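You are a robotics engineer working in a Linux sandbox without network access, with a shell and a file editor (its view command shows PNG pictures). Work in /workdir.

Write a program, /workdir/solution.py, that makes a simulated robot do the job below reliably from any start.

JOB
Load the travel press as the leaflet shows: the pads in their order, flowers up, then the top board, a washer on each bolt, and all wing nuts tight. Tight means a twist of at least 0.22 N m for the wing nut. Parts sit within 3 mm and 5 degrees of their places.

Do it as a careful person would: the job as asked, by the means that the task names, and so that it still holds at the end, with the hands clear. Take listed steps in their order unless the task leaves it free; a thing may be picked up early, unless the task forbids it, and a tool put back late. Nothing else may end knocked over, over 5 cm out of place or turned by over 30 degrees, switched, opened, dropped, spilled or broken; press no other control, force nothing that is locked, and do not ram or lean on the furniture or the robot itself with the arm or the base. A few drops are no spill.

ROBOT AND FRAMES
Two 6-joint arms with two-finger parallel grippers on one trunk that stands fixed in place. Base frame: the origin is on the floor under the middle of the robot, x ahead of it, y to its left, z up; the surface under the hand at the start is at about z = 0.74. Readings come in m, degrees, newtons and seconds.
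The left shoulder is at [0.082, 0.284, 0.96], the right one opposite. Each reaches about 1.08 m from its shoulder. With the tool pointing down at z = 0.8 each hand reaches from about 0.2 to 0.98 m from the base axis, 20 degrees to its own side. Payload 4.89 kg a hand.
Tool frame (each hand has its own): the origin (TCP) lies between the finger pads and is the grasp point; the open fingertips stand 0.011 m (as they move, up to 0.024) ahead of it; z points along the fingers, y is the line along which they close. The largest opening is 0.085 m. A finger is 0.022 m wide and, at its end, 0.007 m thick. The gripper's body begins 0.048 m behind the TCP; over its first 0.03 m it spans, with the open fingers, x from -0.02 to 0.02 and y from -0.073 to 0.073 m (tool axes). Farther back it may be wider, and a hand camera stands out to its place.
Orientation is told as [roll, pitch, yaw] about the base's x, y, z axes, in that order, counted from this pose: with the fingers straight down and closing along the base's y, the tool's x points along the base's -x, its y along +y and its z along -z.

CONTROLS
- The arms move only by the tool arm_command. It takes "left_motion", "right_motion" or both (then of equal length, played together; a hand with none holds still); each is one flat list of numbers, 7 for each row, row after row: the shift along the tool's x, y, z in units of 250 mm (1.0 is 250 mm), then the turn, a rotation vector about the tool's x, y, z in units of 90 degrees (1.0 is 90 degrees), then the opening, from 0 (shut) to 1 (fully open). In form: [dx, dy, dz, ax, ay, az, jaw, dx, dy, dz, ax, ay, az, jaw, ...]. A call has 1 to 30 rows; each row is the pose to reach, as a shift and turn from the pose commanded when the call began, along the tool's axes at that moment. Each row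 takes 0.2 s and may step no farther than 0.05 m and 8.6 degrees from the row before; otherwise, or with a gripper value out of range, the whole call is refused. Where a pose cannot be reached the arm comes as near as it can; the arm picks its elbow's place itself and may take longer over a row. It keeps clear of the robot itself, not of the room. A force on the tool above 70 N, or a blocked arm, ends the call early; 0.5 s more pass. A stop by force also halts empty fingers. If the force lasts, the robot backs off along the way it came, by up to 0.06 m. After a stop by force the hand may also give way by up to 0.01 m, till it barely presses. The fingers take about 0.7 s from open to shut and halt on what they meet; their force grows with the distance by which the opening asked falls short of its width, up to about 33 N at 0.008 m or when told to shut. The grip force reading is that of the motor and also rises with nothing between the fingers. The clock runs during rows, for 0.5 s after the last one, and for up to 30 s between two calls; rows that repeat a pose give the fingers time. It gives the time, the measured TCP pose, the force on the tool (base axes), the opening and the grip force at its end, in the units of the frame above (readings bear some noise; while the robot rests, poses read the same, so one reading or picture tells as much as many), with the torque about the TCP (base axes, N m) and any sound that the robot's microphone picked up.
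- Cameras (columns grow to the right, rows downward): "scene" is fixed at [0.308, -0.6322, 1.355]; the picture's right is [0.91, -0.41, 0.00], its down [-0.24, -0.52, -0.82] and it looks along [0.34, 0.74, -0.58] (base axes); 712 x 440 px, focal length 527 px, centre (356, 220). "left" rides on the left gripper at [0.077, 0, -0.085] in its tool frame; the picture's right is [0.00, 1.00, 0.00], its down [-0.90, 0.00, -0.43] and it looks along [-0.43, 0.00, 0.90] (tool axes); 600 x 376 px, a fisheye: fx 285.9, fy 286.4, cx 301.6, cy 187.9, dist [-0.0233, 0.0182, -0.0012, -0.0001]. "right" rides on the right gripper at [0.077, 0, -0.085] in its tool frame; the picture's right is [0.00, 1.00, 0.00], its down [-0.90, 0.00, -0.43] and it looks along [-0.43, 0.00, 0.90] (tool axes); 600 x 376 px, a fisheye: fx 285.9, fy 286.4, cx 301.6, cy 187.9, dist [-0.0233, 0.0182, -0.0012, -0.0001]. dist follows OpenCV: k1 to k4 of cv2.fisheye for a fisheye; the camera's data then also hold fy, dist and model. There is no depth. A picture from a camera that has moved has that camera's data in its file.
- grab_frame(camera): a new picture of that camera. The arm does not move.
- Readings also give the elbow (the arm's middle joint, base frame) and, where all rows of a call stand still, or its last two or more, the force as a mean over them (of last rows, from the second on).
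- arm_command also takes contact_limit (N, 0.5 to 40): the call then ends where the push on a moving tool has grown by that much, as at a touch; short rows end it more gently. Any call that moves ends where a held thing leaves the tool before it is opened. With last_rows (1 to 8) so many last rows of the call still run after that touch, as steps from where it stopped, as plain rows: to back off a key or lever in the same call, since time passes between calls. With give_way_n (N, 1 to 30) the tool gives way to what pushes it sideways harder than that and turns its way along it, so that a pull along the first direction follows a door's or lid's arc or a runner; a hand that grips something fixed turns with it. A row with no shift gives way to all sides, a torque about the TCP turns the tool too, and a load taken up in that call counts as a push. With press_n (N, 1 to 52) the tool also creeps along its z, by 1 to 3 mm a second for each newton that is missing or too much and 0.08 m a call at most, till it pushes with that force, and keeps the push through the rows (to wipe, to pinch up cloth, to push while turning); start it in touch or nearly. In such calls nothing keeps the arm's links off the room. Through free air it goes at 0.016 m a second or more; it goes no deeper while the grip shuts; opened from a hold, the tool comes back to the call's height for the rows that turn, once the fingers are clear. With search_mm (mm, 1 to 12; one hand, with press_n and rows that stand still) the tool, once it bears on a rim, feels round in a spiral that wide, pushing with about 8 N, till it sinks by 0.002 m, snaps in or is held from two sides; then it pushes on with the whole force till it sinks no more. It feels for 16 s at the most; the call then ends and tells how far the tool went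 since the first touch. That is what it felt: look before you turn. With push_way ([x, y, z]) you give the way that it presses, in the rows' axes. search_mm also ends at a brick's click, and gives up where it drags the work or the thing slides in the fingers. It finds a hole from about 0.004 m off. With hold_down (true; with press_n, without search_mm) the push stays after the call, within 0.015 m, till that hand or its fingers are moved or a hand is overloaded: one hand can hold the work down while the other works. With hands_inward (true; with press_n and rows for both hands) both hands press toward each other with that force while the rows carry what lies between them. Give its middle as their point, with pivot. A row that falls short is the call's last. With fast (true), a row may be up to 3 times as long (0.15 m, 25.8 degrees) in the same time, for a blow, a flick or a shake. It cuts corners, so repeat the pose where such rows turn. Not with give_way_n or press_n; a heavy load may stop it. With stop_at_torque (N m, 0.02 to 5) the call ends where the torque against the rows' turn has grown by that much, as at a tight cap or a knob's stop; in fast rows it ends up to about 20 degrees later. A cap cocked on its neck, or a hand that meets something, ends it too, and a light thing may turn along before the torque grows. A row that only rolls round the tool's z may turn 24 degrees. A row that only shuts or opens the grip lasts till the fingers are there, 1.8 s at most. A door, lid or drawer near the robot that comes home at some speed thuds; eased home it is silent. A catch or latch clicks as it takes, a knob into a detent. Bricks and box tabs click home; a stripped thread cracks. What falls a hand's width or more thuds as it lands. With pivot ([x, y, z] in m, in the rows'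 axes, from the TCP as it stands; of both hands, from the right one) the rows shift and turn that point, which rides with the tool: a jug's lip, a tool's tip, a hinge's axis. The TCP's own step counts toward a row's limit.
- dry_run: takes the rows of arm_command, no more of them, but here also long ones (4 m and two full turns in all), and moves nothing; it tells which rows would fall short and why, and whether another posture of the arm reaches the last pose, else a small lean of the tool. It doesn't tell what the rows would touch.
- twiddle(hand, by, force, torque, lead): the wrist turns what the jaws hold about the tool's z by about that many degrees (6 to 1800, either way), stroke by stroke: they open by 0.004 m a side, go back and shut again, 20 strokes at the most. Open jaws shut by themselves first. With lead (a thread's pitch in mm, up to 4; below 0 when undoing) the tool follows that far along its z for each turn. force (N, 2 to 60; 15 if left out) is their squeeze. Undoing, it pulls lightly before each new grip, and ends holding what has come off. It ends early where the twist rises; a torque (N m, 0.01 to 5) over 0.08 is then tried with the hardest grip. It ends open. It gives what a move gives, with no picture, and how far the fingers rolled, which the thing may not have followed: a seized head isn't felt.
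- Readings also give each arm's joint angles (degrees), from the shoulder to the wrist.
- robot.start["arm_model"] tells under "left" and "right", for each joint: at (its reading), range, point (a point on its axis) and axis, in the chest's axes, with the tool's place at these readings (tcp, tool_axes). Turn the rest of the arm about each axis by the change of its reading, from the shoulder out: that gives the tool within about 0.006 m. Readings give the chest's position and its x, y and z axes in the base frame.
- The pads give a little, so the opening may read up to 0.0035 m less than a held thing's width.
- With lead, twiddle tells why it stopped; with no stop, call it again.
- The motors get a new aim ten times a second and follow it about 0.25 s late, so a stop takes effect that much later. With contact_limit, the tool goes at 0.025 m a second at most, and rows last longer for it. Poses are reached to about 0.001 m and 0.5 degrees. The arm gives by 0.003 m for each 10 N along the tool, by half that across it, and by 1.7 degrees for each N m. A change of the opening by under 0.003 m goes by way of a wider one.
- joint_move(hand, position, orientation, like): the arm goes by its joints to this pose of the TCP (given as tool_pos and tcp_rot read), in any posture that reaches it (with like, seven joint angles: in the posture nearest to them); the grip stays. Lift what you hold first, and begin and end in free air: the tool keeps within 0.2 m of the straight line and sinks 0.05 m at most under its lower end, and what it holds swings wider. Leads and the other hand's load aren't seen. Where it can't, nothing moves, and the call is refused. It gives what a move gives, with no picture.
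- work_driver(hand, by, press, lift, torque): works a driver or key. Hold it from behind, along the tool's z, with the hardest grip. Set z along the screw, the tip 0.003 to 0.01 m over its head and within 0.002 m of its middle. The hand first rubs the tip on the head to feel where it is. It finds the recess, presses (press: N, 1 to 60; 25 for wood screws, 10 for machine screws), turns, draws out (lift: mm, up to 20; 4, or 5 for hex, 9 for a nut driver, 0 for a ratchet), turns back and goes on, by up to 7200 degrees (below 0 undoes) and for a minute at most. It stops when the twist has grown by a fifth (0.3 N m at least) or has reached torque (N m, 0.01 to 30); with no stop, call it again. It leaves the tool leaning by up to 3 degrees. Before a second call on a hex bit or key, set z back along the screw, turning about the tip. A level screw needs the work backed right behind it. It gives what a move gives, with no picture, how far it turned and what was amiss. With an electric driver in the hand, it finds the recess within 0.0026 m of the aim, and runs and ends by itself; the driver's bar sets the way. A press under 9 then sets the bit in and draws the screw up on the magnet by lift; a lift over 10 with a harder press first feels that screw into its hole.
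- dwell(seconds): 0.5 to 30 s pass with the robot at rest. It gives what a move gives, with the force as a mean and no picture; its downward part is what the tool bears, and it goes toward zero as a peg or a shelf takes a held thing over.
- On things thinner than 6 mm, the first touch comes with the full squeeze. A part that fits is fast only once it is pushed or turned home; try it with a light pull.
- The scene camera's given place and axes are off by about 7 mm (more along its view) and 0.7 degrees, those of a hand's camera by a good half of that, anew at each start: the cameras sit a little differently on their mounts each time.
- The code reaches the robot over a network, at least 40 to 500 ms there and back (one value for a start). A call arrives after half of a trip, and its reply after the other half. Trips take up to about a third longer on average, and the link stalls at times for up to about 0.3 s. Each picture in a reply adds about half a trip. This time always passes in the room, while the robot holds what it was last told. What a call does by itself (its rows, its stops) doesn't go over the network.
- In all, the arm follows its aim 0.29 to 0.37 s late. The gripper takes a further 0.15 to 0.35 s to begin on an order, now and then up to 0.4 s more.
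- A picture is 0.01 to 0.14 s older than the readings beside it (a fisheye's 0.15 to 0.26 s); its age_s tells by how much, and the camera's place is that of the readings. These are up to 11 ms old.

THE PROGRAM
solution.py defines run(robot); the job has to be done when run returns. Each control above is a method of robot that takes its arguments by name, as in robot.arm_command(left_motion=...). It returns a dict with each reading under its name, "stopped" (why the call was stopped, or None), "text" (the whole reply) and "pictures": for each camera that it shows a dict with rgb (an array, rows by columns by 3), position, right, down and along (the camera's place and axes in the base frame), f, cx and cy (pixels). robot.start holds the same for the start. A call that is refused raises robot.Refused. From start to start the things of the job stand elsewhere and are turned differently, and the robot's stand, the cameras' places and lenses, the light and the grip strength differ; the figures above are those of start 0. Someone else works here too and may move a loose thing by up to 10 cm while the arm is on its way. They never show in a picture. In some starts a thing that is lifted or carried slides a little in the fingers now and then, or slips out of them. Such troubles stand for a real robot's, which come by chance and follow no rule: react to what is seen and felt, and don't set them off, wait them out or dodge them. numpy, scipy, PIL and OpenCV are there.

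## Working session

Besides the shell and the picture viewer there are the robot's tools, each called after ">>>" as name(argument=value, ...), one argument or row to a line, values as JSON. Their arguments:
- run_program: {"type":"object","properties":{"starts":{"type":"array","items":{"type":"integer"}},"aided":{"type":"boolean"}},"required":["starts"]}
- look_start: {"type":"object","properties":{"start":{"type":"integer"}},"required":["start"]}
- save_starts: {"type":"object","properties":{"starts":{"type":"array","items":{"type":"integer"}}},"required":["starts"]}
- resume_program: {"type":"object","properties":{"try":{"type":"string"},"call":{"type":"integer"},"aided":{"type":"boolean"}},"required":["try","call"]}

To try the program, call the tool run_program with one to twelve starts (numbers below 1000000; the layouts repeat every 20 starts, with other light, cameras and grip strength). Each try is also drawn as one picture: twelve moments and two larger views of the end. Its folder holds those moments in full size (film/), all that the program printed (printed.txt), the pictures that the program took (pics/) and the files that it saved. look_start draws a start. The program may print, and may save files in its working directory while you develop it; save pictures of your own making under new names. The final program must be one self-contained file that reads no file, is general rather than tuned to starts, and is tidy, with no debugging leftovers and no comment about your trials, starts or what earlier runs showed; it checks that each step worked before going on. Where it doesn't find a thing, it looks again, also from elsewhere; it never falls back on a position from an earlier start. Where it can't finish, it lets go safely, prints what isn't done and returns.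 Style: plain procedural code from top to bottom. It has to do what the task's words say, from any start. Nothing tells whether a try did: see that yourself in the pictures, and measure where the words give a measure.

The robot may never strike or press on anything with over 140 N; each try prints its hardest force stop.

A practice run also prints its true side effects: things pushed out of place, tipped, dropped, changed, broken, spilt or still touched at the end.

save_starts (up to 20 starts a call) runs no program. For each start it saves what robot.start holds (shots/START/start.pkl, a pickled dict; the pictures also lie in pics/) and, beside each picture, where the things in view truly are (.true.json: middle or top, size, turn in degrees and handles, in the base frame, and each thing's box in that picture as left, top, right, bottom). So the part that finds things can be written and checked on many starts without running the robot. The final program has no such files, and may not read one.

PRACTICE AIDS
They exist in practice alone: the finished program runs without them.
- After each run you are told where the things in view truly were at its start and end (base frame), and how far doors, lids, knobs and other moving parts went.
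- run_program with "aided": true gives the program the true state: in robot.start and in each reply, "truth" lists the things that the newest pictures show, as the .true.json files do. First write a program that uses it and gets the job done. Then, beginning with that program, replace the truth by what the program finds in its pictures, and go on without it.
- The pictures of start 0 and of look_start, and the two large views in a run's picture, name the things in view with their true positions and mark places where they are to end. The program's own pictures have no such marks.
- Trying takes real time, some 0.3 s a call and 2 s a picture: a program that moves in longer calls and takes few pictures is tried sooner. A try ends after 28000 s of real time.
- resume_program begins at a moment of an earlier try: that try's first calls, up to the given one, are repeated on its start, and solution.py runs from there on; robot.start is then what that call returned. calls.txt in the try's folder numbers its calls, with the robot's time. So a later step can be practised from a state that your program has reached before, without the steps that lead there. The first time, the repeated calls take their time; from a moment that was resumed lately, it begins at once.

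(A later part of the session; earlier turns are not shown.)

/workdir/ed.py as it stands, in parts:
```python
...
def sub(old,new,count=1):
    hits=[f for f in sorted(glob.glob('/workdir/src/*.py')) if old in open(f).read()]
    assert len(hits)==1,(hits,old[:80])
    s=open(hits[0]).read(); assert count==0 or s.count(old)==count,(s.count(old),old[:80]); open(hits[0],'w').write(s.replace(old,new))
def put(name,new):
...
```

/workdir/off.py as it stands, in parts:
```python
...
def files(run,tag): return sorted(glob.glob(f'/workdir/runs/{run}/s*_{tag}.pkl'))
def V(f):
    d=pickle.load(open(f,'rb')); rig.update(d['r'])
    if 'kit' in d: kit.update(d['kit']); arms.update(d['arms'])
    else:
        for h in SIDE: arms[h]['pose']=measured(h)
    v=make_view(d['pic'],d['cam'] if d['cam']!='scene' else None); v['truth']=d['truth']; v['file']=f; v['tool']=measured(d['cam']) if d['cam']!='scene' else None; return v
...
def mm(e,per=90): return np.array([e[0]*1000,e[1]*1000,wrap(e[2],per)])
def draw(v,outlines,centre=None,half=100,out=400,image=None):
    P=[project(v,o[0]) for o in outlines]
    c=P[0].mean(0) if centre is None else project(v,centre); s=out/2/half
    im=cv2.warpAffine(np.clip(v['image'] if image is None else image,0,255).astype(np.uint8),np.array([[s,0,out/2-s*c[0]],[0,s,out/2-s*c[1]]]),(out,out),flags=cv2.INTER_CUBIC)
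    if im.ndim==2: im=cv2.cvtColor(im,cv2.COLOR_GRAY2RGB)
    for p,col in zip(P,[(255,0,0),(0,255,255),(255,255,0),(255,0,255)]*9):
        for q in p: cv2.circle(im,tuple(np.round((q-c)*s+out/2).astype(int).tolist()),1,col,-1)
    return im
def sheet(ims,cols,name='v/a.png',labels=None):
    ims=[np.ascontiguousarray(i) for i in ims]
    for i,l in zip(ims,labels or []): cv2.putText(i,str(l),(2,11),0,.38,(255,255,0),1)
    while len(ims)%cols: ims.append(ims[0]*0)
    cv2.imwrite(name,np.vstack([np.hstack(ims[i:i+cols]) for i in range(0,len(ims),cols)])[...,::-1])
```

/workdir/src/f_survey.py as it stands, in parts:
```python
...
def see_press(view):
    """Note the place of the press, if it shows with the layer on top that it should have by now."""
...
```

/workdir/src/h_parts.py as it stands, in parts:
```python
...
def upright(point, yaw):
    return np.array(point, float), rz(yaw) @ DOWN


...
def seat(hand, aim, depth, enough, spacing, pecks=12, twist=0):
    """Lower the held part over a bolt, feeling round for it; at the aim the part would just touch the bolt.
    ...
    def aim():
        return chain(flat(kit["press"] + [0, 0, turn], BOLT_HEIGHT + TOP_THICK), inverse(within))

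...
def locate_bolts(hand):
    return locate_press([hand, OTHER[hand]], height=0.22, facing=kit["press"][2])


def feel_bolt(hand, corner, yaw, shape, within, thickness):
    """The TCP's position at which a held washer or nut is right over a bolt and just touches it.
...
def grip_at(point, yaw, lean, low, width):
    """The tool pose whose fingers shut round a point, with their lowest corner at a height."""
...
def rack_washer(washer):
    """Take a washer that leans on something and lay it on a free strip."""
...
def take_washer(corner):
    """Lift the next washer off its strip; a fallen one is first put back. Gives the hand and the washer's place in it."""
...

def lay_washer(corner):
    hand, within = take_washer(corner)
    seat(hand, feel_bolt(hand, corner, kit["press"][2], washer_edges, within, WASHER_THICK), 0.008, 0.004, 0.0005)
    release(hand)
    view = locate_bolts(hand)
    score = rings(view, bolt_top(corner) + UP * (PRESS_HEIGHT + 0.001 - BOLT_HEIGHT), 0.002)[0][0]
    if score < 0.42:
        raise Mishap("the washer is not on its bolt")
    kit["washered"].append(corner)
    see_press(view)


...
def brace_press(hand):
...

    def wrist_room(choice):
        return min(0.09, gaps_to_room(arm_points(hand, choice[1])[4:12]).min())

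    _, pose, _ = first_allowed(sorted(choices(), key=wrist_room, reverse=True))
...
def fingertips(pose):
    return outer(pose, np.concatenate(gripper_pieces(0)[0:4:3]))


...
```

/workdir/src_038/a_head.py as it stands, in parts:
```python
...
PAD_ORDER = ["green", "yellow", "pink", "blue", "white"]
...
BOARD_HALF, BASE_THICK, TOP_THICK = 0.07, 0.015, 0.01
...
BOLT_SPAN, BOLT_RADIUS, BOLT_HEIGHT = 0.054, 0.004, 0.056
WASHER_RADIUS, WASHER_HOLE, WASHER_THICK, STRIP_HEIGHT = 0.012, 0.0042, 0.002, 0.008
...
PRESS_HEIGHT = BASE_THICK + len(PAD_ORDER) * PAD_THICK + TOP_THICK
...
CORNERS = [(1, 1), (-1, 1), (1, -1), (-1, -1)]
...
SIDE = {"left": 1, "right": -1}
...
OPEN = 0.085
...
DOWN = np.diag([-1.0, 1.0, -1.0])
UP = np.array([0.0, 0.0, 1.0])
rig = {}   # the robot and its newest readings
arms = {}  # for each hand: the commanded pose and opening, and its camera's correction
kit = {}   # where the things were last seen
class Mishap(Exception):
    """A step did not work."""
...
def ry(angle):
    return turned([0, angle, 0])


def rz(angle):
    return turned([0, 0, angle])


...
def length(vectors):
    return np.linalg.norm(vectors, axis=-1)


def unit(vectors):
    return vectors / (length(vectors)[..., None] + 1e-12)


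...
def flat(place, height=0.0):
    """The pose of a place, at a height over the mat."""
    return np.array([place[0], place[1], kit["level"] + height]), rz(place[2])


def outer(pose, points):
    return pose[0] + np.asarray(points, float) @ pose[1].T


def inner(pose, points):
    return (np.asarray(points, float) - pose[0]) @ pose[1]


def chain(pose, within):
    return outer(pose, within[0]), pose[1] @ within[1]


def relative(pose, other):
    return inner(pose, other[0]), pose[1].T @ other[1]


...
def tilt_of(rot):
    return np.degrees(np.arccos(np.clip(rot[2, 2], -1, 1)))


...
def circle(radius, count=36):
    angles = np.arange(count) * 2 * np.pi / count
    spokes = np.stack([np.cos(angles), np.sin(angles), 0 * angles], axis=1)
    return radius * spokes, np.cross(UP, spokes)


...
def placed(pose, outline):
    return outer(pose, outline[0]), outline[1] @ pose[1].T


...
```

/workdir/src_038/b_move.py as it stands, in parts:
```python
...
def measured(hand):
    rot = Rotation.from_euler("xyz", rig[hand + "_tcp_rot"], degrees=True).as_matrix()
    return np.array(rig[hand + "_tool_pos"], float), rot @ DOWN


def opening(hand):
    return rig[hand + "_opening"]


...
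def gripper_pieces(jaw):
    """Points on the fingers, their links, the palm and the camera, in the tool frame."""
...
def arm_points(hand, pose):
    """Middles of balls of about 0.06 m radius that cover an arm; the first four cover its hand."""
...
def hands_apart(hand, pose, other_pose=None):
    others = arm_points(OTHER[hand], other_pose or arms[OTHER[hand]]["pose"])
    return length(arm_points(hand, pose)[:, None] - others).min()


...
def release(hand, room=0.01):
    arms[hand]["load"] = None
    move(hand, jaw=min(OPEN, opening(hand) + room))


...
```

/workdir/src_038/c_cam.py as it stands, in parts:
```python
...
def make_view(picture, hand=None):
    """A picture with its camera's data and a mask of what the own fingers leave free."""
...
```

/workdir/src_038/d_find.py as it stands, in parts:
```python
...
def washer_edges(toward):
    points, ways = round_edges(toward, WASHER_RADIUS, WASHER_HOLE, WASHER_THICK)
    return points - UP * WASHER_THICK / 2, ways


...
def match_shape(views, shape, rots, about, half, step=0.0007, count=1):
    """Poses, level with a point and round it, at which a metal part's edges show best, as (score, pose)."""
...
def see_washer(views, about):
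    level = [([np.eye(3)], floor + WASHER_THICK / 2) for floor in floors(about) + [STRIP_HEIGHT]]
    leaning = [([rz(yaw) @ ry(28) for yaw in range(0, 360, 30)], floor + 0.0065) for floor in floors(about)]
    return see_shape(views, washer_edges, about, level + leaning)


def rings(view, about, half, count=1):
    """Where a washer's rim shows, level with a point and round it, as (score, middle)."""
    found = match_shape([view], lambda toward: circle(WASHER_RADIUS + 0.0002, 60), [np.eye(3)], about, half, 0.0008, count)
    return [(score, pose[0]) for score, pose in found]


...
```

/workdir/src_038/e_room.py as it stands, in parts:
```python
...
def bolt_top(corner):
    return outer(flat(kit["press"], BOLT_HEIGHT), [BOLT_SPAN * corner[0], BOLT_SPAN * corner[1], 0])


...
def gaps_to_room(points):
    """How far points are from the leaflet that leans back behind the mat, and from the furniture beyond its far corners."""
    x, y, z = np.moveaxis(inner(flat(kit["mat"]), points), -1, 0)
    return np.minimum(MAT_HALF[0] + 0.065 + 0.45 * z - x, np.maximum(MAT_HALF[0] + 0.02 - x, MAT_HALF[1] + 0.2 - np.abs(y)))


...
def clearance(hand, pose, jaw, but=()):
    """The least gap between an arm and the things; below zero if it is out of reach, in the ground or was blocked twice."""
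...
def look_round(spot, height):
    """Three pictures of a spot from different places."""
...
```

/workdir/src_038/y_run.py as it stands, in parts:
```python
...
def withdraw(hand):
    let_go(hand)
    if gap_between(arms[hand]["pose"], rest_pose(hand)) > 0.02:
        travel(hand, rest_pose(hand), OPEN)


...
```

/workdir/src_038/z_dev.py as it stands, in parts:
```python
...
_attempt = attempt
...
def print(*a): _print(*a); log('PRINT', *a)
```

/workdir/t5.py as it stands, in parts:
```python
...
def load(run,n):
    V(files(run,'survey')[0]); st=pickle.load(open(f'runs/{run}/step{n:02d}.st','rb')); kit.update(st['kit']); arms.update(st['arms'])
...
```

```bash
cd /workdir && cat > w1.py <<'EOF'
exec(open('off.py').read())
import json
from PIL import Image
v0=V('runs/039_start206/s005_right_survey.pkl')
P=lambda p:(np.array(p['position'],float),np.array([p['right'],p['down'],p['along']],float).T)
rel=relative(P(v0),measured('right'))
arms['right']['lens']=np.array([0.0007, -0.0003, 0.0007, -0.299, -0.093, -0.0108])
arms['left']['lens']=np.array([0.0004, 0.0021, 0.0095, 0.2784, -0.2317, 0.3719])
def PV(n):
    p=json.load(open(f'runs/038_start206/pics/{n}_right.json')); p['rgb']=np.array(Image.open(f'runs/038_start206/pics/{n}_right.png').convert('RGB'))
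    t=chain(P(p),rel); u,_,w=np.linalg.svd(t[1]); R=u@w
    rig['right_tool_pos']=t[0]; rig['right_tcp_rot']=Rotation.from_matrix(R@DOWN).as_euler('xyz',degrees=True); rig['right_opening']=OPEN
    rig['left_tool_pos']=[.46,.52,1.0]
    return make_view(p,'right')
kit.update(laid=PAD_ORDER+['top'],stack=PRESS_HEIGHT,washered=[],sheets={},stands={},strips=[],washers=[],nuts=[])
kit['press']=np.array([.55,.02,0.])
ims=[]
for n in (294,326,362,395,428):
    v=PV(n); print(n,see_press(v),mm(kit['press']))
    for c in CORNERS:
        s,p=rings(v, bolt_top(c) + UP * (PRESS_HEIGHT + 0.001 - BOLT_HEIGHT), 0.002)[0]
        print('   ',c,round(s,2),(p-bolt_top(c))*1000, [round(rings(v, bolt_top(c) + UP * (h), 0.006)[0][0],2) for h in (-.01,-.007,-.004,-.001,.002)])
        ims.append(draw(v,[placed((p,np.eye(3)),circle(.012))],half=30,out=240))
sheet(ims,4)
EOF
python w1.py
```

```text
294 True [551.2   20.9    0.38]
    (1, 1) 0.28 [ -0.8   1.6 -10. ] [0.52, 0.5, 0.49, 0.49, 0.47]
    (-1, 1) 0.33 [ -1.6   1.6 -10. ] [0.44, 0.43, 0.43, 0.41, 0.41]
    (1, -1) 0.14 [ -1.6  -1.6 -10. ] [0.4, 0.41, 0.41, 0.41, 0.4]
    (-1, -1) 0.12 [ -1.6   1.6 -10. ] [0.38, 0.38, 0.38, 0.36, 0.35]
326 True [551.67  19.44   0.51]
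    (1, 1) 0.59 [  0.    1.6 -10. ] [0.59, 0.59, 0.58, 0.59, 0.59]
    (-1, 1) 0.29 [ -1.6   1.6 -10. ] [0.43, 0.43, 0.43, 0.43, 0.39]
    (1, -1) 0.22 [ -0.8  -1.6 -10. ] [0.44, 0.44, 0.44, 0.43, 0.44]
    (-1, -1) 0.23 [ -1.6  -1.6 -10. ] [0.38, 0.38, 0.37, 0.37, 0.35]
362 True [551.56  19.36   0.57]
    (1, 1) 0.59 [  0.8   1.6 -10. ] [0.59, 0.61, 0.61, 0.56, 0.56]
    (-1, 1) 0.83 [  0.    0.8 -10. ] [0.83, 0.81, 0.79, 0.76, 0.74]
    (1, -1) 0.2 [  1.6  -1.6 -10. ] [0.42, 0.43, 0.43, 0.43, 0.43]
    (-1, -1) 0.26 [ -1.6  -1.6 -10. ] [0.4, 0.39, 0.4, 0.39, 0.38]
395 True [551.19  19.41   0.42]
    (1, 1) 0.62 [  0.8   1.6 -10. ] [0.62, 0.61, 0.61, 0.58, 0.58]
    (-1, 1) 0.84 [  0.8   0.  -10. ] [0.84, 0.82, 0.78, 0.75, 0.73]
    (1, -1) 0.84 [  0.8   0.8 -10. ] [0.84, 0.81, 0.78, 0.71, 0.67]
    (-1, -1) 0.28 [ -1.6  -1.6 -10. ] [0.37, 0.38, 0.38, 0.37, 0.36]
428 True [551.34  19.06   0.54]
    (1, 1) 0.57 [  0.8   1.6 -10. ] [0.57, 0.58, 0.57, 0.56, 0.54]
    (-1, 1) 0.84 [  0.8   0.8 -10. ] [0.84, 0.81, 0.78, 0.75, 0.73]
    (1, -1) 0.86 [  0.    0.8 -10. ] [0.86, 0.84, 0.79, 0.73, 0.67]
    (-1, -1) 0.93 [  0.    0.8 -10. ] [0.93, 0.91, 0.86, 0.83, 0.77]
```

View /workdir/v/a.png

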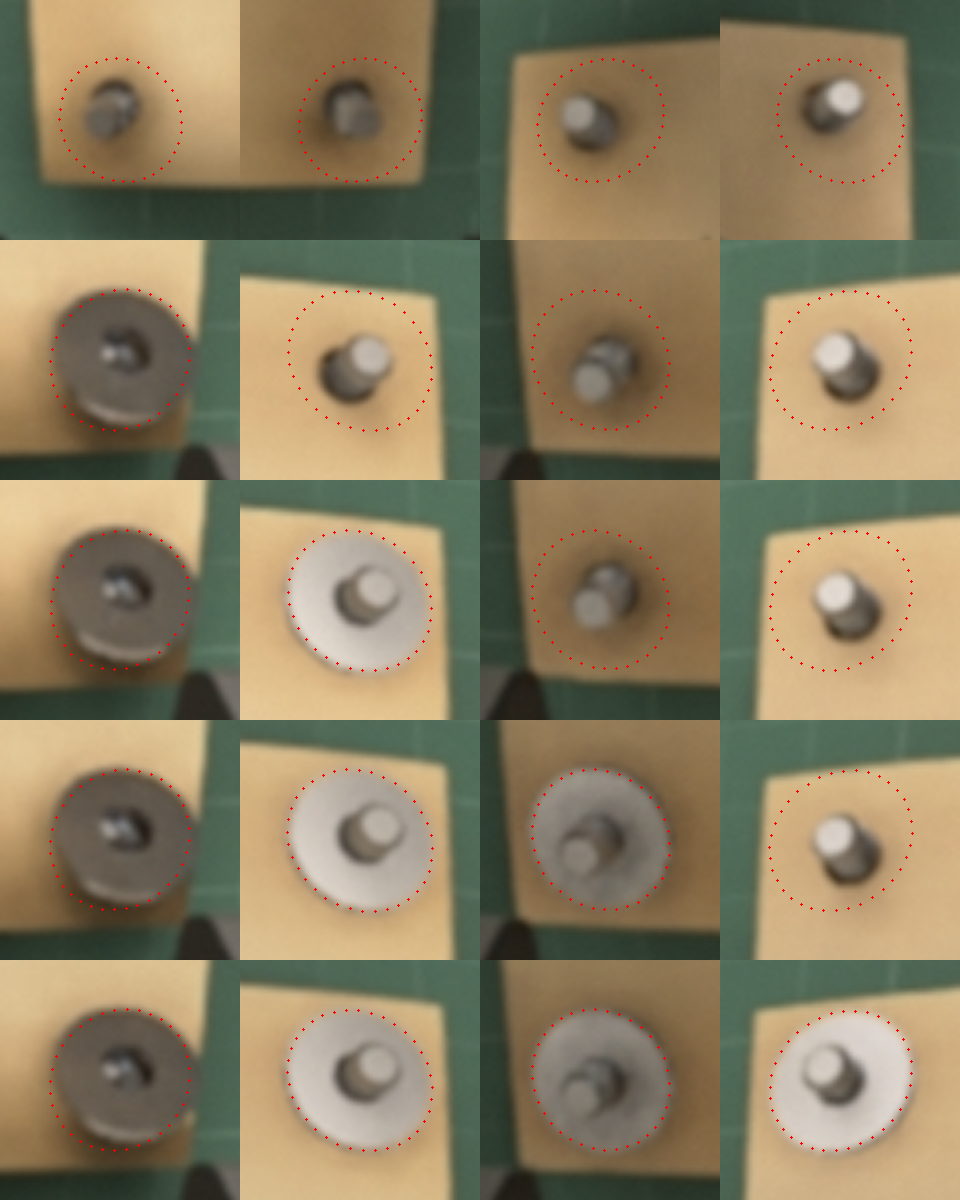

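```bash
cd /workdir && python - <<'EOF'
s=open('w1.py').read().split("ims=[]")[0]
exec(s)
v=PV(294); see_press(v); print(mm(kit['press']), bolt_top((1,1))*1000)
vs=[PV(n) for n in (298,303,307)]
sc,w=see_washer(vs,np.array([0.4979, -0.1866, 0.758])); print(sc,w[0]*1000,tilt_of(w[1]))
pose=grip_at(w[0], kit["mat"][2], 0, w[0][2] - 0.004, 2 * WASHER_RADIUS)
within=inner(pose,w[0]); print(within*1000)
import json
def PV2(n,o):
    v=PV(n); rig['right_opening']=o
    return make_view(v,'right')
ims=[]
for n,c in zip((319,355,387,421),CORNERS):
    v=PV2(n,.023); tool=measured('right')
    rot=tool[1]; aim=bolt_top(c)+UP*.001-rot@within
    expected = outer(tool, within + [0, 0, tool[0][2] - aim[2]])
    sc, p = match_shape([v], washer_edges, [tool[1] @ ry(tilt) @ DOWN for tilt in (0, 6, -6)], expected, 0.006, 0.0003)[0]
    print(n,'tool',tool[0]*1000,'aim',aim*1000,sc,'slid',inner((expected,tool[1]),p[0])*1000,tilt_of(p[1]))
    sc2, p2 = match_shape([v], washer_edges, [tool[1] @ ry(tilt) @ DOWN for tilt in range(-30,31,3)], expected, 0.006, 0.0003)[0]
    print('     ',sc2,inner((expected,tool[1]),p2[0])*1000,tilt_of(p2[1]))
    ims.append(draw(v,[placed(p,washer_edges(unit(inner(p,v['pose'][0])))),placed((bolt_top(c),np.eye(3)),circle(.003))],centre=expected,half=45,out=480))
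sheet(ims,2)
EOF
```

```text
[551.2   20.9    0.38] [604.84  75.26 805.  ]
0.888408899307251 [ 498.32 -186.02  757.51] 1.5798773047304544
[ 0.  0. 20.]
319 tool [605.1   80.72 825.99] aim [604.82  75.4  826.  ] 0.5801692008972168 slid [-3.    0.28 -0.  ] 6.046387749574956
      0.5801692008972168 [-3.    0.28 -0.  ] 6.046387749574956
355 tool [498.27  80.04 823.45] aim [496.79  74.7  826.  ] 0.6016197204589844 slid [ 2.1   0.03 -0.01] 0.46822434102106364
      0.6295421123504639 [ 1.8   0.02 -0.  ] 2.886476195280267
387 tool [606.3  -27.45 825.09] aim [605.52 -32.66 826.  ] 0.6079975366592407 slid [ 1.2  0.6 -0. ] 0.22985175081881387
      0.6079975366592407 [ 1.2  0.6 -0. ] 0.22985175081881387
421 tool [498.75 -27.81 825.12] aim [497.52 -33.39 826.  ] 0.5064456462860107 slid [ 0.6  0.  -0. ] 0.23109509292022096
      0.5064456462860107 [ 0.6  0.  -0. ] 0.23109509292022096
```

View /workdir/v/a.png

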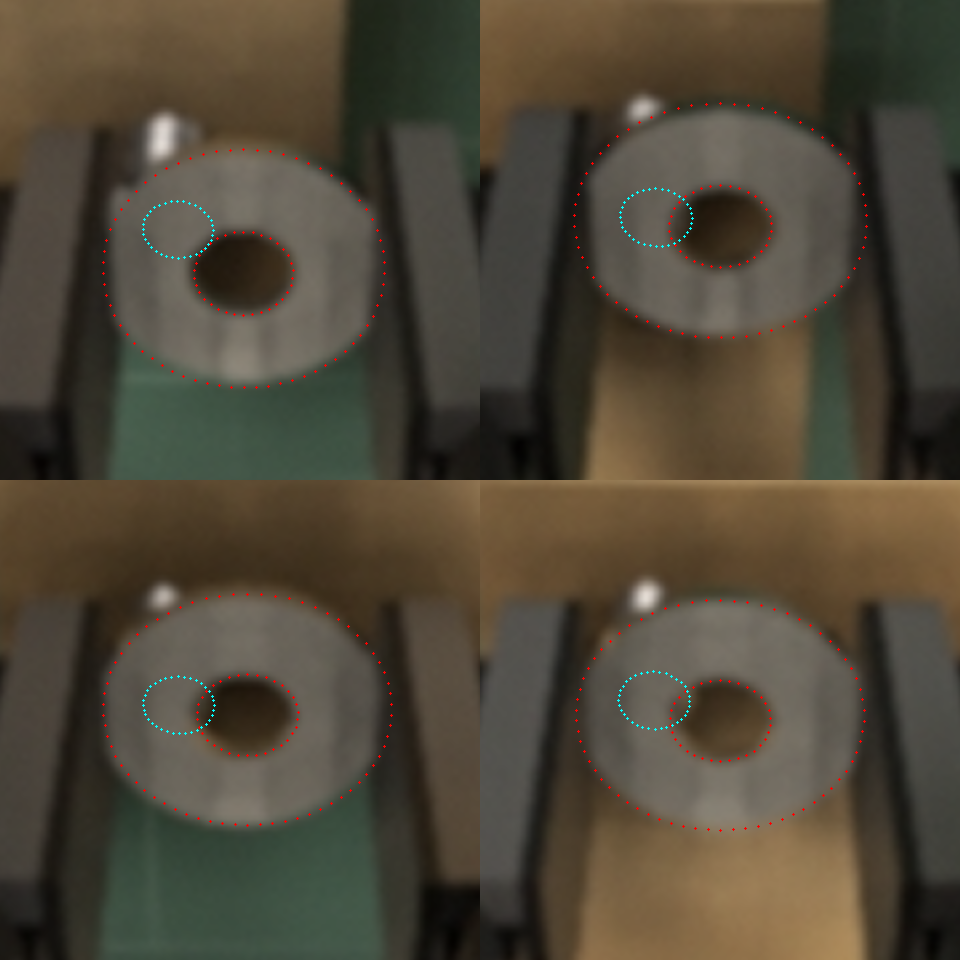

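```bash
cd /workdir && cat ed.py; ls runs | grep 039; python - <<'EOF'
exec(open('off.py').read())
for run in ('039_start218','039_start206','039_start212','039_start213'):
  v=V(files(run,'survey')[-1]); 
  st=[pickle.load(open(f,'rb')) for f in sorted(glob.glob(f'runs/{run}/s*.pkl'))][-1]; kit.update(st['kit'])
  kit.update(started=list(CORNERS),sheets={},washers=[],nuts=[],stack=PRESS_HEIGHT)
  p0=kit['mat'].copy(); print(run,mm(p0))
  for hand in SIDE:
   for off in ((0,0,0),(.005,.005,-5),(.008,.006,-10)):
    kit['press']=p0+off
    side, press = SIDE[hand], flat(kit["press"])
    outward = press[1][:, 0] * side
    working = [upright(bolt_top((x, -side)) + UP * 0.02, yaw) for x in (1, -1) for yaw in (-90, 0, 90)]
    out=[]
    for (lean, roll), swing in itertools.product(((48, 90), (48, -90), (36, 0), (30, 0)), (45, 38, 60, 75)):
            rot = rz(kit["press"][2] - 90 * side - swing) @ ry(-lean) @ rz(roll * side) @ DOWN
            tips = fingertips((0, rot))
            spot = outer(press, [side * BOARD_HALF, side * BOLT_SPAN, 0.002 - tips[:, 2].min()])
            pose = spot - tips[np.argmin(tips @ outward)] * [1, 1, 0] + outward * 0.007, rot
            c=clearance(hand, pose, 0, ("wings",)); a=min(hands_apart(hand, pose, other) for other in working)
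            if c>.003 and a>.125: out.append(f"{lean}/{roll}/{swing}: c{c*1000:.0f} w{clearance(hand,pose,0)*1000:.0f} a{a*1000:.0f} ball{gaps_to_room(arm_points(hand,pose)[4:12]).min()*1000-60:.0f} grip{gaps_to_room(outer(pose,np.concatenate(gripper_pieces(0)))).min()*1000:.0f}")
    print('  ',hand,off[2],' | '.join(out))
EOF
```

```text
import glob
def sub(old,new,count=1):
    hits=[f for f in sorted(glob.glob('/workdir/src/*.py')) if old in open(f).read()]
    assert len(hits)==1,(hits,old[:80])
    s=open(hits[0]).read(); assert count==0 or s.count(old)==count,(s.count(old),old[:80]); open(hits[0],'w').write(s.replace(old,new))
def put(name,new):
    "replace a top-level function"
    import re
    hits=[f for f in sorted(glob.glob('/workdir/src/[a-y]*.py')) if re.search(rf'^def {name}\(',open(f).read(),re.M)]
    assert len(hits)==1,(hits,name)
    s=open(hits[0]).read(); i=re.search(rf'^def {name}\(',s,re.M).start()
    m=re.search(r'^\S',s[i+1:][s[i+1:].index('\n'):],re.M); j=len(s) if not m else i+1+s[i+1:].index('\n')+m.start()
    open(hits[0],'w').write(s[:i]+(new.strip('\n')+'\n\n\n' if new.strip() else '')+s[j:])
039_start129
039_start132
039_start206
039_start212
039_start213
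039_start218
039_start218 [502.63 -29.67   0.  ]
   left 0 36/0/45: c6 w4 a143 ball67 grip34 | 36/0/38: c4 w4 a145 ball81 grip48 | 36/0/60: c7 w7 a139 ball42 grip11 | 30/0/45: c5 w3 a133 ball87 grip44 | 30/0/38: c4 w3 a135 ball97 grip56 | 30/0/60: c7 w6 a129 ball68 grip24
   left -5 36/0/45: c5 w4 a146 ball48 grip16 | 36/0/38: c5 w4 a147 ball61 grip29 | 30/0/45: c5 w3 a136 ball72 grip28 | 30/0/38: c4 w3 a137 ball81 grip38 | 30/0/60: c7 w6 a132 ball53 grip10
   left -10 36/0/38: c5 w4 a150 ball45 grip13 | 30/0/45: c5 w3 a139 ball58 grip14 | 30/0/38: c4 w3 a140 ball67 grip24
   right 0 48/90/60: c7 w7 a146 ball365 grip308 | 48/90/75: c7 w7 a126 ball366 grip308 | 48/-90/60: c7 w7 a151 ball365 grip308 | 48/-90/75: c7 w7 a143 ball366 grip308 | 36/0/45: c6 w4 a143 ball344 grip309 | 36/0/38: c5 w4 a145 ball332 grip309 | 36/0/60: c7 w7 a139 ball354 grip309 | 36/0/75: c7 w7 a133 ball355 grip309 | 30/0/45: c5 w3 a133 ball328 grip308 | 30/0/38: c4 w3 a135 ball322 grip308 | 30/0/60: c7 w6 a129 ball339 grip308
   right -5 48/90/45: c7 w7 a156 ball359 grip307 | 48/90/38: c7 w5 a157 ball353 grip307 | 48/90/60: c7 w7 a143 ball362 grip307 | 48/-90/45: c7 w7 a156 ball359 grip307 | 48/-90/38: c7 w5 a157 ball353 grip307 | 48/-90/60: c7 w7 a152 ball362 grip307 | 48/-90/75: c7 w7 a143 ball364 grip307 | 36/0/45: c6 w4 a146 ball344 grip308 | 36/0/38: c5 w4 a147 ball338 grip308 | 36/0/60: c7 w7 a142 ball353 grip308 | 36/0/75: c7 w7 a136 ball349 grip308 | 30/0/45: c5 w3 a136 ball330 grip307 | 30/0/38: c4 w3 a137 ball322 grip307 | 30/0/60: c7 w6 a132 ball338 grip307 | 30/0/75: c7 w7 a126 ball343 grip307
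   right -10 48/90/45: c7 w7 a159 ball358 grip308 | 48/90/38: c7 w5 a160 ball356 grip308 | 48/90/60: c7 w7 a140 ball362 grip308 | 48/-90/45: c7 w7 a159 ball358 grip308 | 48/-90/38: c7 w5 a160 ball356 grip308 | 48/-90/60: c7 w7 a152 ball362 grip308 | 48/-90/75: c7 w7 a143 ball376 grip308 | 36/0/45: c6 w4 a149 ball346 grip309 | 36/0/38: c5 w4 a150 ball341 grip309 | 36/0/60: c7 w7 a145 ball350 grip309 | 36/0/75: c7 w7 a135 ball361 grip309 | 30/0/45: c5 w3 a139 ball335 grip308 | 30/0/38: c4 w3 a140 ball334 grip308 | 30/0/60: c7 w6 a135 ball335 grip308 | 30/0/75: c7 w7 a128 ball357 grip308
039_start206 [555.  20.   0.]
   left 0 36/0/45: c6 w4 a143 ball67 grip34 | 36/0/38: c4 w4 a145 ball81 grip48 | 36/0/60: c7 w7 a139 ball42 grip11 | 30/0/45: c5 w3 a133 ball87 grip44 | 30/0/38: c4 w3 a135 ball97 grip56 | 30/0/60: c7 w6 a129 ball68 grip24
   left -5 36/0/45: c5 w4 a146 ball48 grip16 | 36/0/38: c5 w4 a147 ball61 grip29 | 30/0/45: c5 w3 a136 ball72 grip28 | 30/0/38: c4 w3 a137 ball81 grip38 | 30/0/60: c7 w6 a132 ball53 grip10
   left -10 36/0/38: c5 w4 a150 ball45 grip13 | 30/0/45: c5 w3 a139 ball58 grip14 | 30/0/38: c4 w3 a140 ball67 grip24
   right 0 48/90/45: c7 w7 a154 ball354 grip308 | 48/90/38: c7 w5 a156 ball340 grip308 | 48/90/60: c7 w7 a146 ball368 grip308 | 48/90/75: c7 w7 a126 ball371 grip308 | 48/-90/45: c7 w7 a154 ball354 grip308 | 48/-90/38: c7 w5 a156 ball340 grip308 | 48/-90/60: c7 w7 a151 ball368 grip308 | 48/-90/75: c7 w7 a143 ball371 grip308 | 36/0/45: c6 w4 a143 ball336 grip309 | 36/0/38: c5 w4 a145 ball327 grip309 | 36/0/60: c7 w7 a139 ball348 grip309 | 36/0/75: c7 w7 a133 ball351 grip309 | 30/0/45: c5 w3 a133 ball321 grip308 | 30/0/38: c4 w3 a135 ball313 grip308 | 30/0/60: c7 w6 a129 ball336 grip308
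   right -5 48/90/45: c7 w7 a156 ball360 grip307 | 48/90/38: c7 w5 a157 ball348 grip307 | 48/90/60: c7 w7 a143 ball367 grip307 | 48/-90/45: c7 w7 a156 ball360 grip307 | 48/-90/38: c7 w5 a157 ball348 grip307 | 48/-90/60: c7 w7 a152 ball367 grip307 | 48/-90/75: c7 w7 a143 ball367 grip307 | 36/0/45: c6 w4 a146 ball337 grip308 | 36/0/38: c5 w4 a147 ball330 grip308 | 36/0/60: c7 w7 a142 ball347 grip308 | 36/0/75: c7 w7 a136 ball347 grip308 | 30/0/45: c5 w3 a136 ball328 grip307 | 30/0/38: c4 w3 a137 ball317 grip307 | 30/0/60: c7 w6 a132 ball333 grip307 | 30/0/75: c7 w7 a126 ball345 grip307
   right -10 48/90/45: c7 w7 a159 ball361 grip308 | 48/90/38: c7 w5 a160 ball356 grip308 | 48/90/60: c7 w7 a140 ball366 grip308 | 48/-90/45: c7 w7 a159 ball361 grip308 | 48/-90/38: c7 w5 a160 ball356 grip308 | 48/-90/60: c7 w7 a152 ball366 grip308 | 48/-90/75: c7 w7 a143 ball370 grip308 | 36/0/45: c6 w4 a149 ball341 grip309 | 36/0/38: c5 w4 a150 ball334 grip309 | 36/0/60: c7 w7 a145 ball346 grip309 | 36/0/75: c7 w7 a135 ball356 grip309 | 30/0/45: c5 w3 a139 ball328 grip308 | 30/0/38: c4 w3 a140 ball325 grip308 | 30/0/60: c7 w6 a135 ball331 grip308 | 30/0/75: c7 w7 a128 ball352 grip308
039_start212 [502.59 120.29  -0.  ]
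   left 0 36/0/45: c6 w4 a143 ball67 grip34 | 36/0/38: c4 w4 a145 ball81 grip48 | 36/0/60: c7 w7 a139 ball42 grip11 | 30/0/45: c5 w3 a133 ball87 grip44 | 30/0/38: c4 w3 a135 ball97 grip56 | 30/0/60: c7 w6 a129 ball68 grip24
   left -5 36/0/45: c5 w4 a146 ball48 grip16 | 36/0/38: c5 w4 a147 ball61 grip29 | 30/0/45: c5 w3 a136 ball72 grip28 | 30/0/38: c4 w3 a137 ball81 grip38 | 30/0/60: c7 w6 a132 ball53 grip10
   left -10 36/0/38: c5 w4 a150 ball45 grip13 | 30/0/45: c5 w3 a139 ball58 grip14 | 30/0/38: c4 w3 a140 ball67 grip24
   right 0 48/90/45: c7 w7 a154 ball319 grip308 | 48/90/38: c7 w5 a156 ball311 grip308 | 48/90/60: c7 w7 a146 ball332 grip308 | 48/90/75: c7 w7 a126 ball339 grip308 | 48/-90/45: c7 w7 a154 ball319 grip308 | 48/-90/38: c7 w5 a156 ball311 grip308 | 48/-90/60: c7 w7 a151 ball332 grip308 | 48/-90/75: c7 w7 a143 ball339 grip308 | 36/0/45: c6 w4 a143 ball301 grip309 | 36/0/38: c5 w4 a145 ball294 grip309 | 36/0/60: c7 w7 a139 ball311 grip309 | 36/0/75: c7 w7 a133 ball322 grip309 | 30/0/45: c5 w3 a133 ball288 grip308 | 30/0/38: c4 w3 a135 ball282 grip308 | 30/0/60: c7 w6 a129 ball297 grip308
   right -5 48/90/45: c7 w7 a156 ball320 grip307 | 48/90/38: c7 w5 a157 ball313 grip307 | 48/90/60: c7 w7 a143 ball332 grip307 | 48/-90/45: c7 w7 a156 ball320 grip307 | 48/-90/38: c7 w5 a157 ball313 grip307 | 48/-90/60: c7 w7 a152 ball332 grip307 | 48/-90/75: c7 w7 a143 ball346 grip307 | 36/0/45: c6 w4 a146 ball301 grip308 | 36/0/38: c5 w4 a147 ball295 grip308 | 36/0/60: c7 w7 a142 ball311 grip308 | 36/0/75: c7 w7 a136 ball332 grip308 | 30/0/45: c5 w3 a136 ball288 grip307 | 30/0/38: c4 w3 a137 ball283 grip307 | 30/0/60: c7 w6 a132 ball310 grip307 | 30/0/75: c7 w7 a126 ball330 grip307
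   right -10 48/90/45: c7 w7 a159 ball324 grip308 | 48/90/38: c7 w5 a160 ball317 grip308 | 48/90/60: c7 w7 a140 ball334 grip308 | 48/-90/45: c7 w7 a159 ball324 grip308 | 48/-90/38: c7 w5 a160 ball317 grip308 | 48/-90/60: c7 w7 a152 ball334 grip308 | 48/-90/75: c7 w7 a143 ball367 grip308 | 36/0/45: c6 w4 a149 ball304 grip309 | 36/0/38: c5 w4 a150 ball298 grip309 | 36/0/60: c7 w7 a145 ball324 grip309 | 36/0/75: c7 w7 a135 ball352 grip309 | 30/0/45: c5 w3 a139 ball299 grip308 | 30/0/38: c4 w3 a140 ball286 grip308 | 30/0/60: c7 w6 a135 ball316 grip308 | 30/0/75: c7 w7 a128 ball349 grip308
039_start213 [694.88  86.75 -44.92]
   left 0 36/0/45: c6 w4 a139 ball65 grip34 | 36/0/38: c4 w4 a143 ball76 grip48 | 36/0/60: c7 w7 a130 ball42 grip11 | 30/0/45: c5 w3 a130 ball80 grip44 | 30/0/38: c4 w3 a134 ball90 grip56
   left -5 36/0/45: c5 w4 a138 ball46 grip14 | 36/0/38: c5 w4 a141 ball57 grip27 | 30/0/45: c5 w3 a128 ball63 grip26 | 30/0/38: c4 w3 a132 ball72 grip36
   left -10 36/0/38: c5 w4 a140 ball42 grip11 | 30/0/45: c5 w3 a127 ball50 grip12 | 30/0/38: c4 w3 a130 ball58 grip22
   right 0 48/90/45: c7 w7 a148 ball371 grip308 | 48/90/38: c7 w5 a155 ball353 grip308 | 48/90/60: c7 w7 a135 ball414 grip308 | 48/-90/60: c7 w7 a146 ball414 grip308 | 48/-90/75: c7 w7 a135 ball443 grip308 | 36/0/45: c6 w4 a139 ball378 grip309 | 36/0/38: c5 w4 a143 ball364 grip309 | 36/0/60: c7 w7 a130 ball411 grip309 | 30/0/45: c5 w3 a130 ball392 grip308 | 30/0/38: c4 w3 a134 ball381 grip308
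   right -5 48/90/45: c7 w7 a149 ball391 grip305 | 48/90/38: c7 w5 a153 ball372 grip305 | 48/90/60: c7 w7 a136 ball430 grip305 | 48/-90/45: c7 w7 a151 ball391 grip305 | 48/-90/60: c7 w7 a145 ball430 grip305 | 48/-90/75: c7 w7 a134 ball465 grip305 | 36/0/45: c6 w4 a138 ball395 grip306 | 36/0/38: c5 w4 a141 ball380 grip306 | 36/0/60: c7 w7 a129 ball430 grip306 | 30/0/45: c5 w3 a128 ball408 grip305 | 30/0/38: c4 w3 a132 ball395 grip305
   right -10 48/90/45: c7 w7 a150 ball412 grip306 | 48/90/38: c7 w5 a152 ball392 grip306 | 48/90/60: c7 w7 a137 ball440 grip306 | 48/-90/45: c7 w7 a150 ball412 grip306 | 48/-90/38: c7 w5 a152 ball392 grip306 | 48/-90/60: c7 w7 a145 ball440 grip306 | 48/-90/75: c7 w7 a135 ball471 grip306 | 36/0/45: c6 w4 a137 ball412 grip307 | 36/0/38: c5 w4 a140 ball396 grip307 | 36/0/60: c7 w7 a128 ball448 grip307 | 30/0/45: c5 w3 a127 ball415 grip306 | 30/0/38: c4 w3 a130 ball406 grip306
```

```bash
cd /workdir && cat runs/039_start218/printed.txt; grep -n -i "brace\|sink" runs/039_start218/log.txt | tail -30 | cut -c1-300; ls runs/039_start218/film
```

```text
The press is loaded. Its nuts bore  N m.
mat (50, -3)
old (0.005, 0.005, -4) True [0.0021, -0.0009, 0.009] [0.2, -0.6, 0.5] [0.01, 0.03, 0.01]
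new (0.005, 0.005, -4) [0.6107, 0.033, 0.7792] [0.1, -35.9, -139.0]
old (0.005, 0.005, -6) True [-0.0004, 0.0009, 0.0068] [0.8, 0.1, -0.4] [0.0, 0.01, -0.02]
new (0.005, 0.005, -6) the fingers met something beside the press
new (0.008, 0.006, -10) [0.6169, 0.0252, 0.7794] [0.3, -36.0, -138.2]
47:69 122.9 lay_pad/take_pad/sink r [598.1,79.0,787.8] [45.0,0.1,2.9] [0.5,-0.3,-0.2] T -0.02 o 30.0 0.1  
73:99 175.2 sink l [612.3,32.7,785.9] [0.0,-36.0,-139.0] [0.2,-0.6,0.5] T 0.01 o 0.0 28.5 >> TOUCH 
76:103 178.5 brace_press/travel/steer l [609.3,33.2,847.0] [0.1,-35.9,-139.0] [-0.5,0.8,-0.2] T 0.01 o 0.0 28.3  
77:104 182.3 brace_press/sink l [610.7,33.0,779.2] [0.1,-35.9,-139.0] [0.6,-0.1,0.4] T 0.01 o 0.0 28.7 >> TOUCH 
83:109 191.3 sink l [611.7,30.9,783.7] [0.1,-35.8,-141.0] [0.8,0.1,-0.4] T -0.02 o 0.0 28.4 >> TOUCH 
86:113 194.7 brace_press/travel/steer l [612.2,29.8,847.0] [0.1,-35.9,-141.0] [0.6,-0.1,-0.3] T 0.0 o 0.0 28.5  
87:114 198.4 brace_press/sink l [612.6,29.7,782.0] [0.2,-35.5,-141.0] [0.1,0.7,-0.4] T 0.01 o 0.0 28.2 >> TOUCH 
90:118 202.4 brace_press/travel/steer l [618.0,25.9,847.3] [0.3,-36.1,-138.2] [-1.1,-1.0,-0.1] T 0.01 o 0.0 28.1  
91:119 206.1 brace_press/sink l [616.9,25.2,779.4] [0.3,-36.0,-138.2] [0.3,-0.7,0.1] T 0.03 o 0.0 28.6 >> TOUCH 
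00_0s.png
01_6s.png
02_25s.png
03_36s.png
04_48s.png
05_64s.png
06_104s.png
07_123s.png
08_140s.png
09_158s.png
10_193s.png
11_209s.png
```

```bash
cd /workdir && python - <<'EOF'
from ed import *
sub('''    def wrist_room(choice):
        return min(0.09, gaps_to_room(arm_points(hand, choice[1])[4:12]).min())
''','''    def wrist_room(choice):
        return min(0.03, gaps_to_room(outer(choice[1], np.concatenate(gripper_pieces(0)))).min())
''')
put('lay_washer','''
def check_washer(hand, corner):
    """See that a washer lies round its bolt; one that hangs on the bolt's end goes back on a strip."""
    view = locate_bolts(hand)
    end = bolt_top(corner)
    score = rings(view, end + UP * (PRESS_HEIGHT + 0.001 - BOLT_HEIGHT), 0.002)[0][0]
    if score < 0.72:
        shown, washer = see_washer(look_round(end, PRESS_HEIGHT + 0.16), end)
        if shown > 0.5 and tilt_of(washer[1]) > 15 and length(washer[0] - end) < 0.008:
            rack_washer(washer)
            raise Mishap("the washer hung on the bolt's end")
    if score < 0.42:
        raise Mishap("the washer is not on its bolt")
    kit["washered"].append(corner)
    see_press(view)


def lay_washer(corner):
    hand, within = take_washer(corner)
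    seat(hand, feel_bolt(hand, corner, kit["press"][2], washer_edges, within, WASHER_THICK), 0.008, 0.0053, 0.0005)
    release(hand)
    check_washer(hand, corner)
''')
EOF
cat > x_p4.py <<'EOF'
def run(robot):
    rig.update(robot.start, robot=robot)
    A=np.array
    kit.update(level=.749,sheets={}, stands={}, stack=PRESS_HEIGHT, laid=PAD_ORDER+['top'], washered=[], started=[], turns=[], twists={}, tried=[], blocked=[],
       mat=A([.551,.02,0]),press=A([.5512,.0209,.38]),square=0.,
       washers=[A(x) for x in [[0.4979, -0.3186, 0.758], [0.4974, -0.2516, 0.758], [0.4931, -0.1218, 0.747]]],
       nuts=[A(x) for x in [[0.4906, -0.3913, 0.753], [0.4192, -0.1469, 0.753], [0.4032, -0.3153, 0.753], [0.4267, 0.0226, 0.753], [0.3476, 0.1672, 0.753]]])
    kit['strips']=[A([0.4979, -0.1866, 0.758])]+list(kit['washers'])
    for hand in SIDE:
        arms[hand] = {"pose": measured(hand), "jaw": min(OPEN,opening(hand)), "doubt": np.ones(3), "load": None, "way back": [], "bracing": False}
    arms['right']['lens']=A([0.0007, -0.0003, 0.0007, -0.299, -0.093, -0.0108])
    arms['left']['lens']=A([0.0004, 0.0021, 0.0095, 0.2784, -0.2317, 0.3719])
    print(_attempt(check_washer,'right',(1,1),tries=1))
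    kit.update(washers=[],nuts=[])
    print(_attempt(lay_washer,(1,1),tries=2))
    withdraw('right')
EOF
python mk.py extra=x_p4.py
```

```text
1924 lines
unused: ['__doc__']
```

>>> resume_program(
  try="038_start206",
  call=315,
  aided=true,
)

```text
start 206: the program ran to its end; ended at 908 s after 189 calls; force stops 0; side effects: none; picture: runs/040_start206/film.png
truly, at the start (base frame, m): green blotting pad middle [0.627, 0.2, 0.775], turned -87.0 degrees; yellow blotting pad middle [0.47, 0.355, 0.775], turned -94.0 degrees; pink blotting pad middle [0.627, 0.355, 0.775], turned -88.0 degrees; blue blotting pad middle [0.47, 0.2, 0.775], turned -92.0 degrees; white blotting pad middle [0.627, -0.315, 0.775], turned -86.0 degrees; travel press top middle [0.62, -0.155, 0.765], turned -90.0 degrees; washer middle [0.498, -0.12, 0.758], turned -90.0 degrees; washer middle [0.498, -0.186, 0.758], turned -90.0 degrees; washer middle [0.498, -0.252, 0.758], turned -90.0 degrees; washer middle [0.498, -0.318, 0.758], turned -90.0 degrees; wing nut middle [0.494, -0.391, 0.759], turned -58.0 degrees; wing nut middle [0.428, 0.021, 0.759], turned -123.0 degrees; wing nut middle [0.423, -0.147, 0.759], turned 170.0 degrees; wing nut middle [0.404, -0.316, 0.759], turned -88.0 degrees; travel press leaflet middle [0.863, -0.053, 0.873], turned -81.0 degrees; travel press work board middle [0.552, 0.02, 0.756], turned -90.0 degrees
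truly, at the end (base frame, m): green blotting pad middle [0.552, 0.022, 0.766], turned -89.0 degrees; yellow blotting pad middle [0.552, 0.018, 0.77], turned -91.0 degrees; pink blotting pad middle [0.551, 0.019, 0.774], turned -90.0 degrees; blue blotting pad middle [0.552, 0.022, 0.778], turned -91.0 degrees; travel press top middle [0.552, 0.019, 0.799], turned -90.0 degrees; washer middle [0.498, -0.12, 0.758], turned -90.0 degrees; washer middle [0.602, 0.057, 0.794], turned 11.0 degrees; washer middle [0.606, 0.074, 0.796], turned -90.0 degrees; washer middle [0.497, 0.073, 0.794], turned -110.0 degrees; wing nut middle [0.494, -0.391, 0.759], turned -58.0 degrees; wing nut middle [0.428, 0.021, 0.759], turned -123.0 degrees; wing nut middle [0.423, -0.147, 0.759], turned 170.0 degrees; wing nut middle [0.404, -0.316, 0.759], turned -88.0 degrees
None
lay_washer (1, 1) - it does not go over the bolt
None
```

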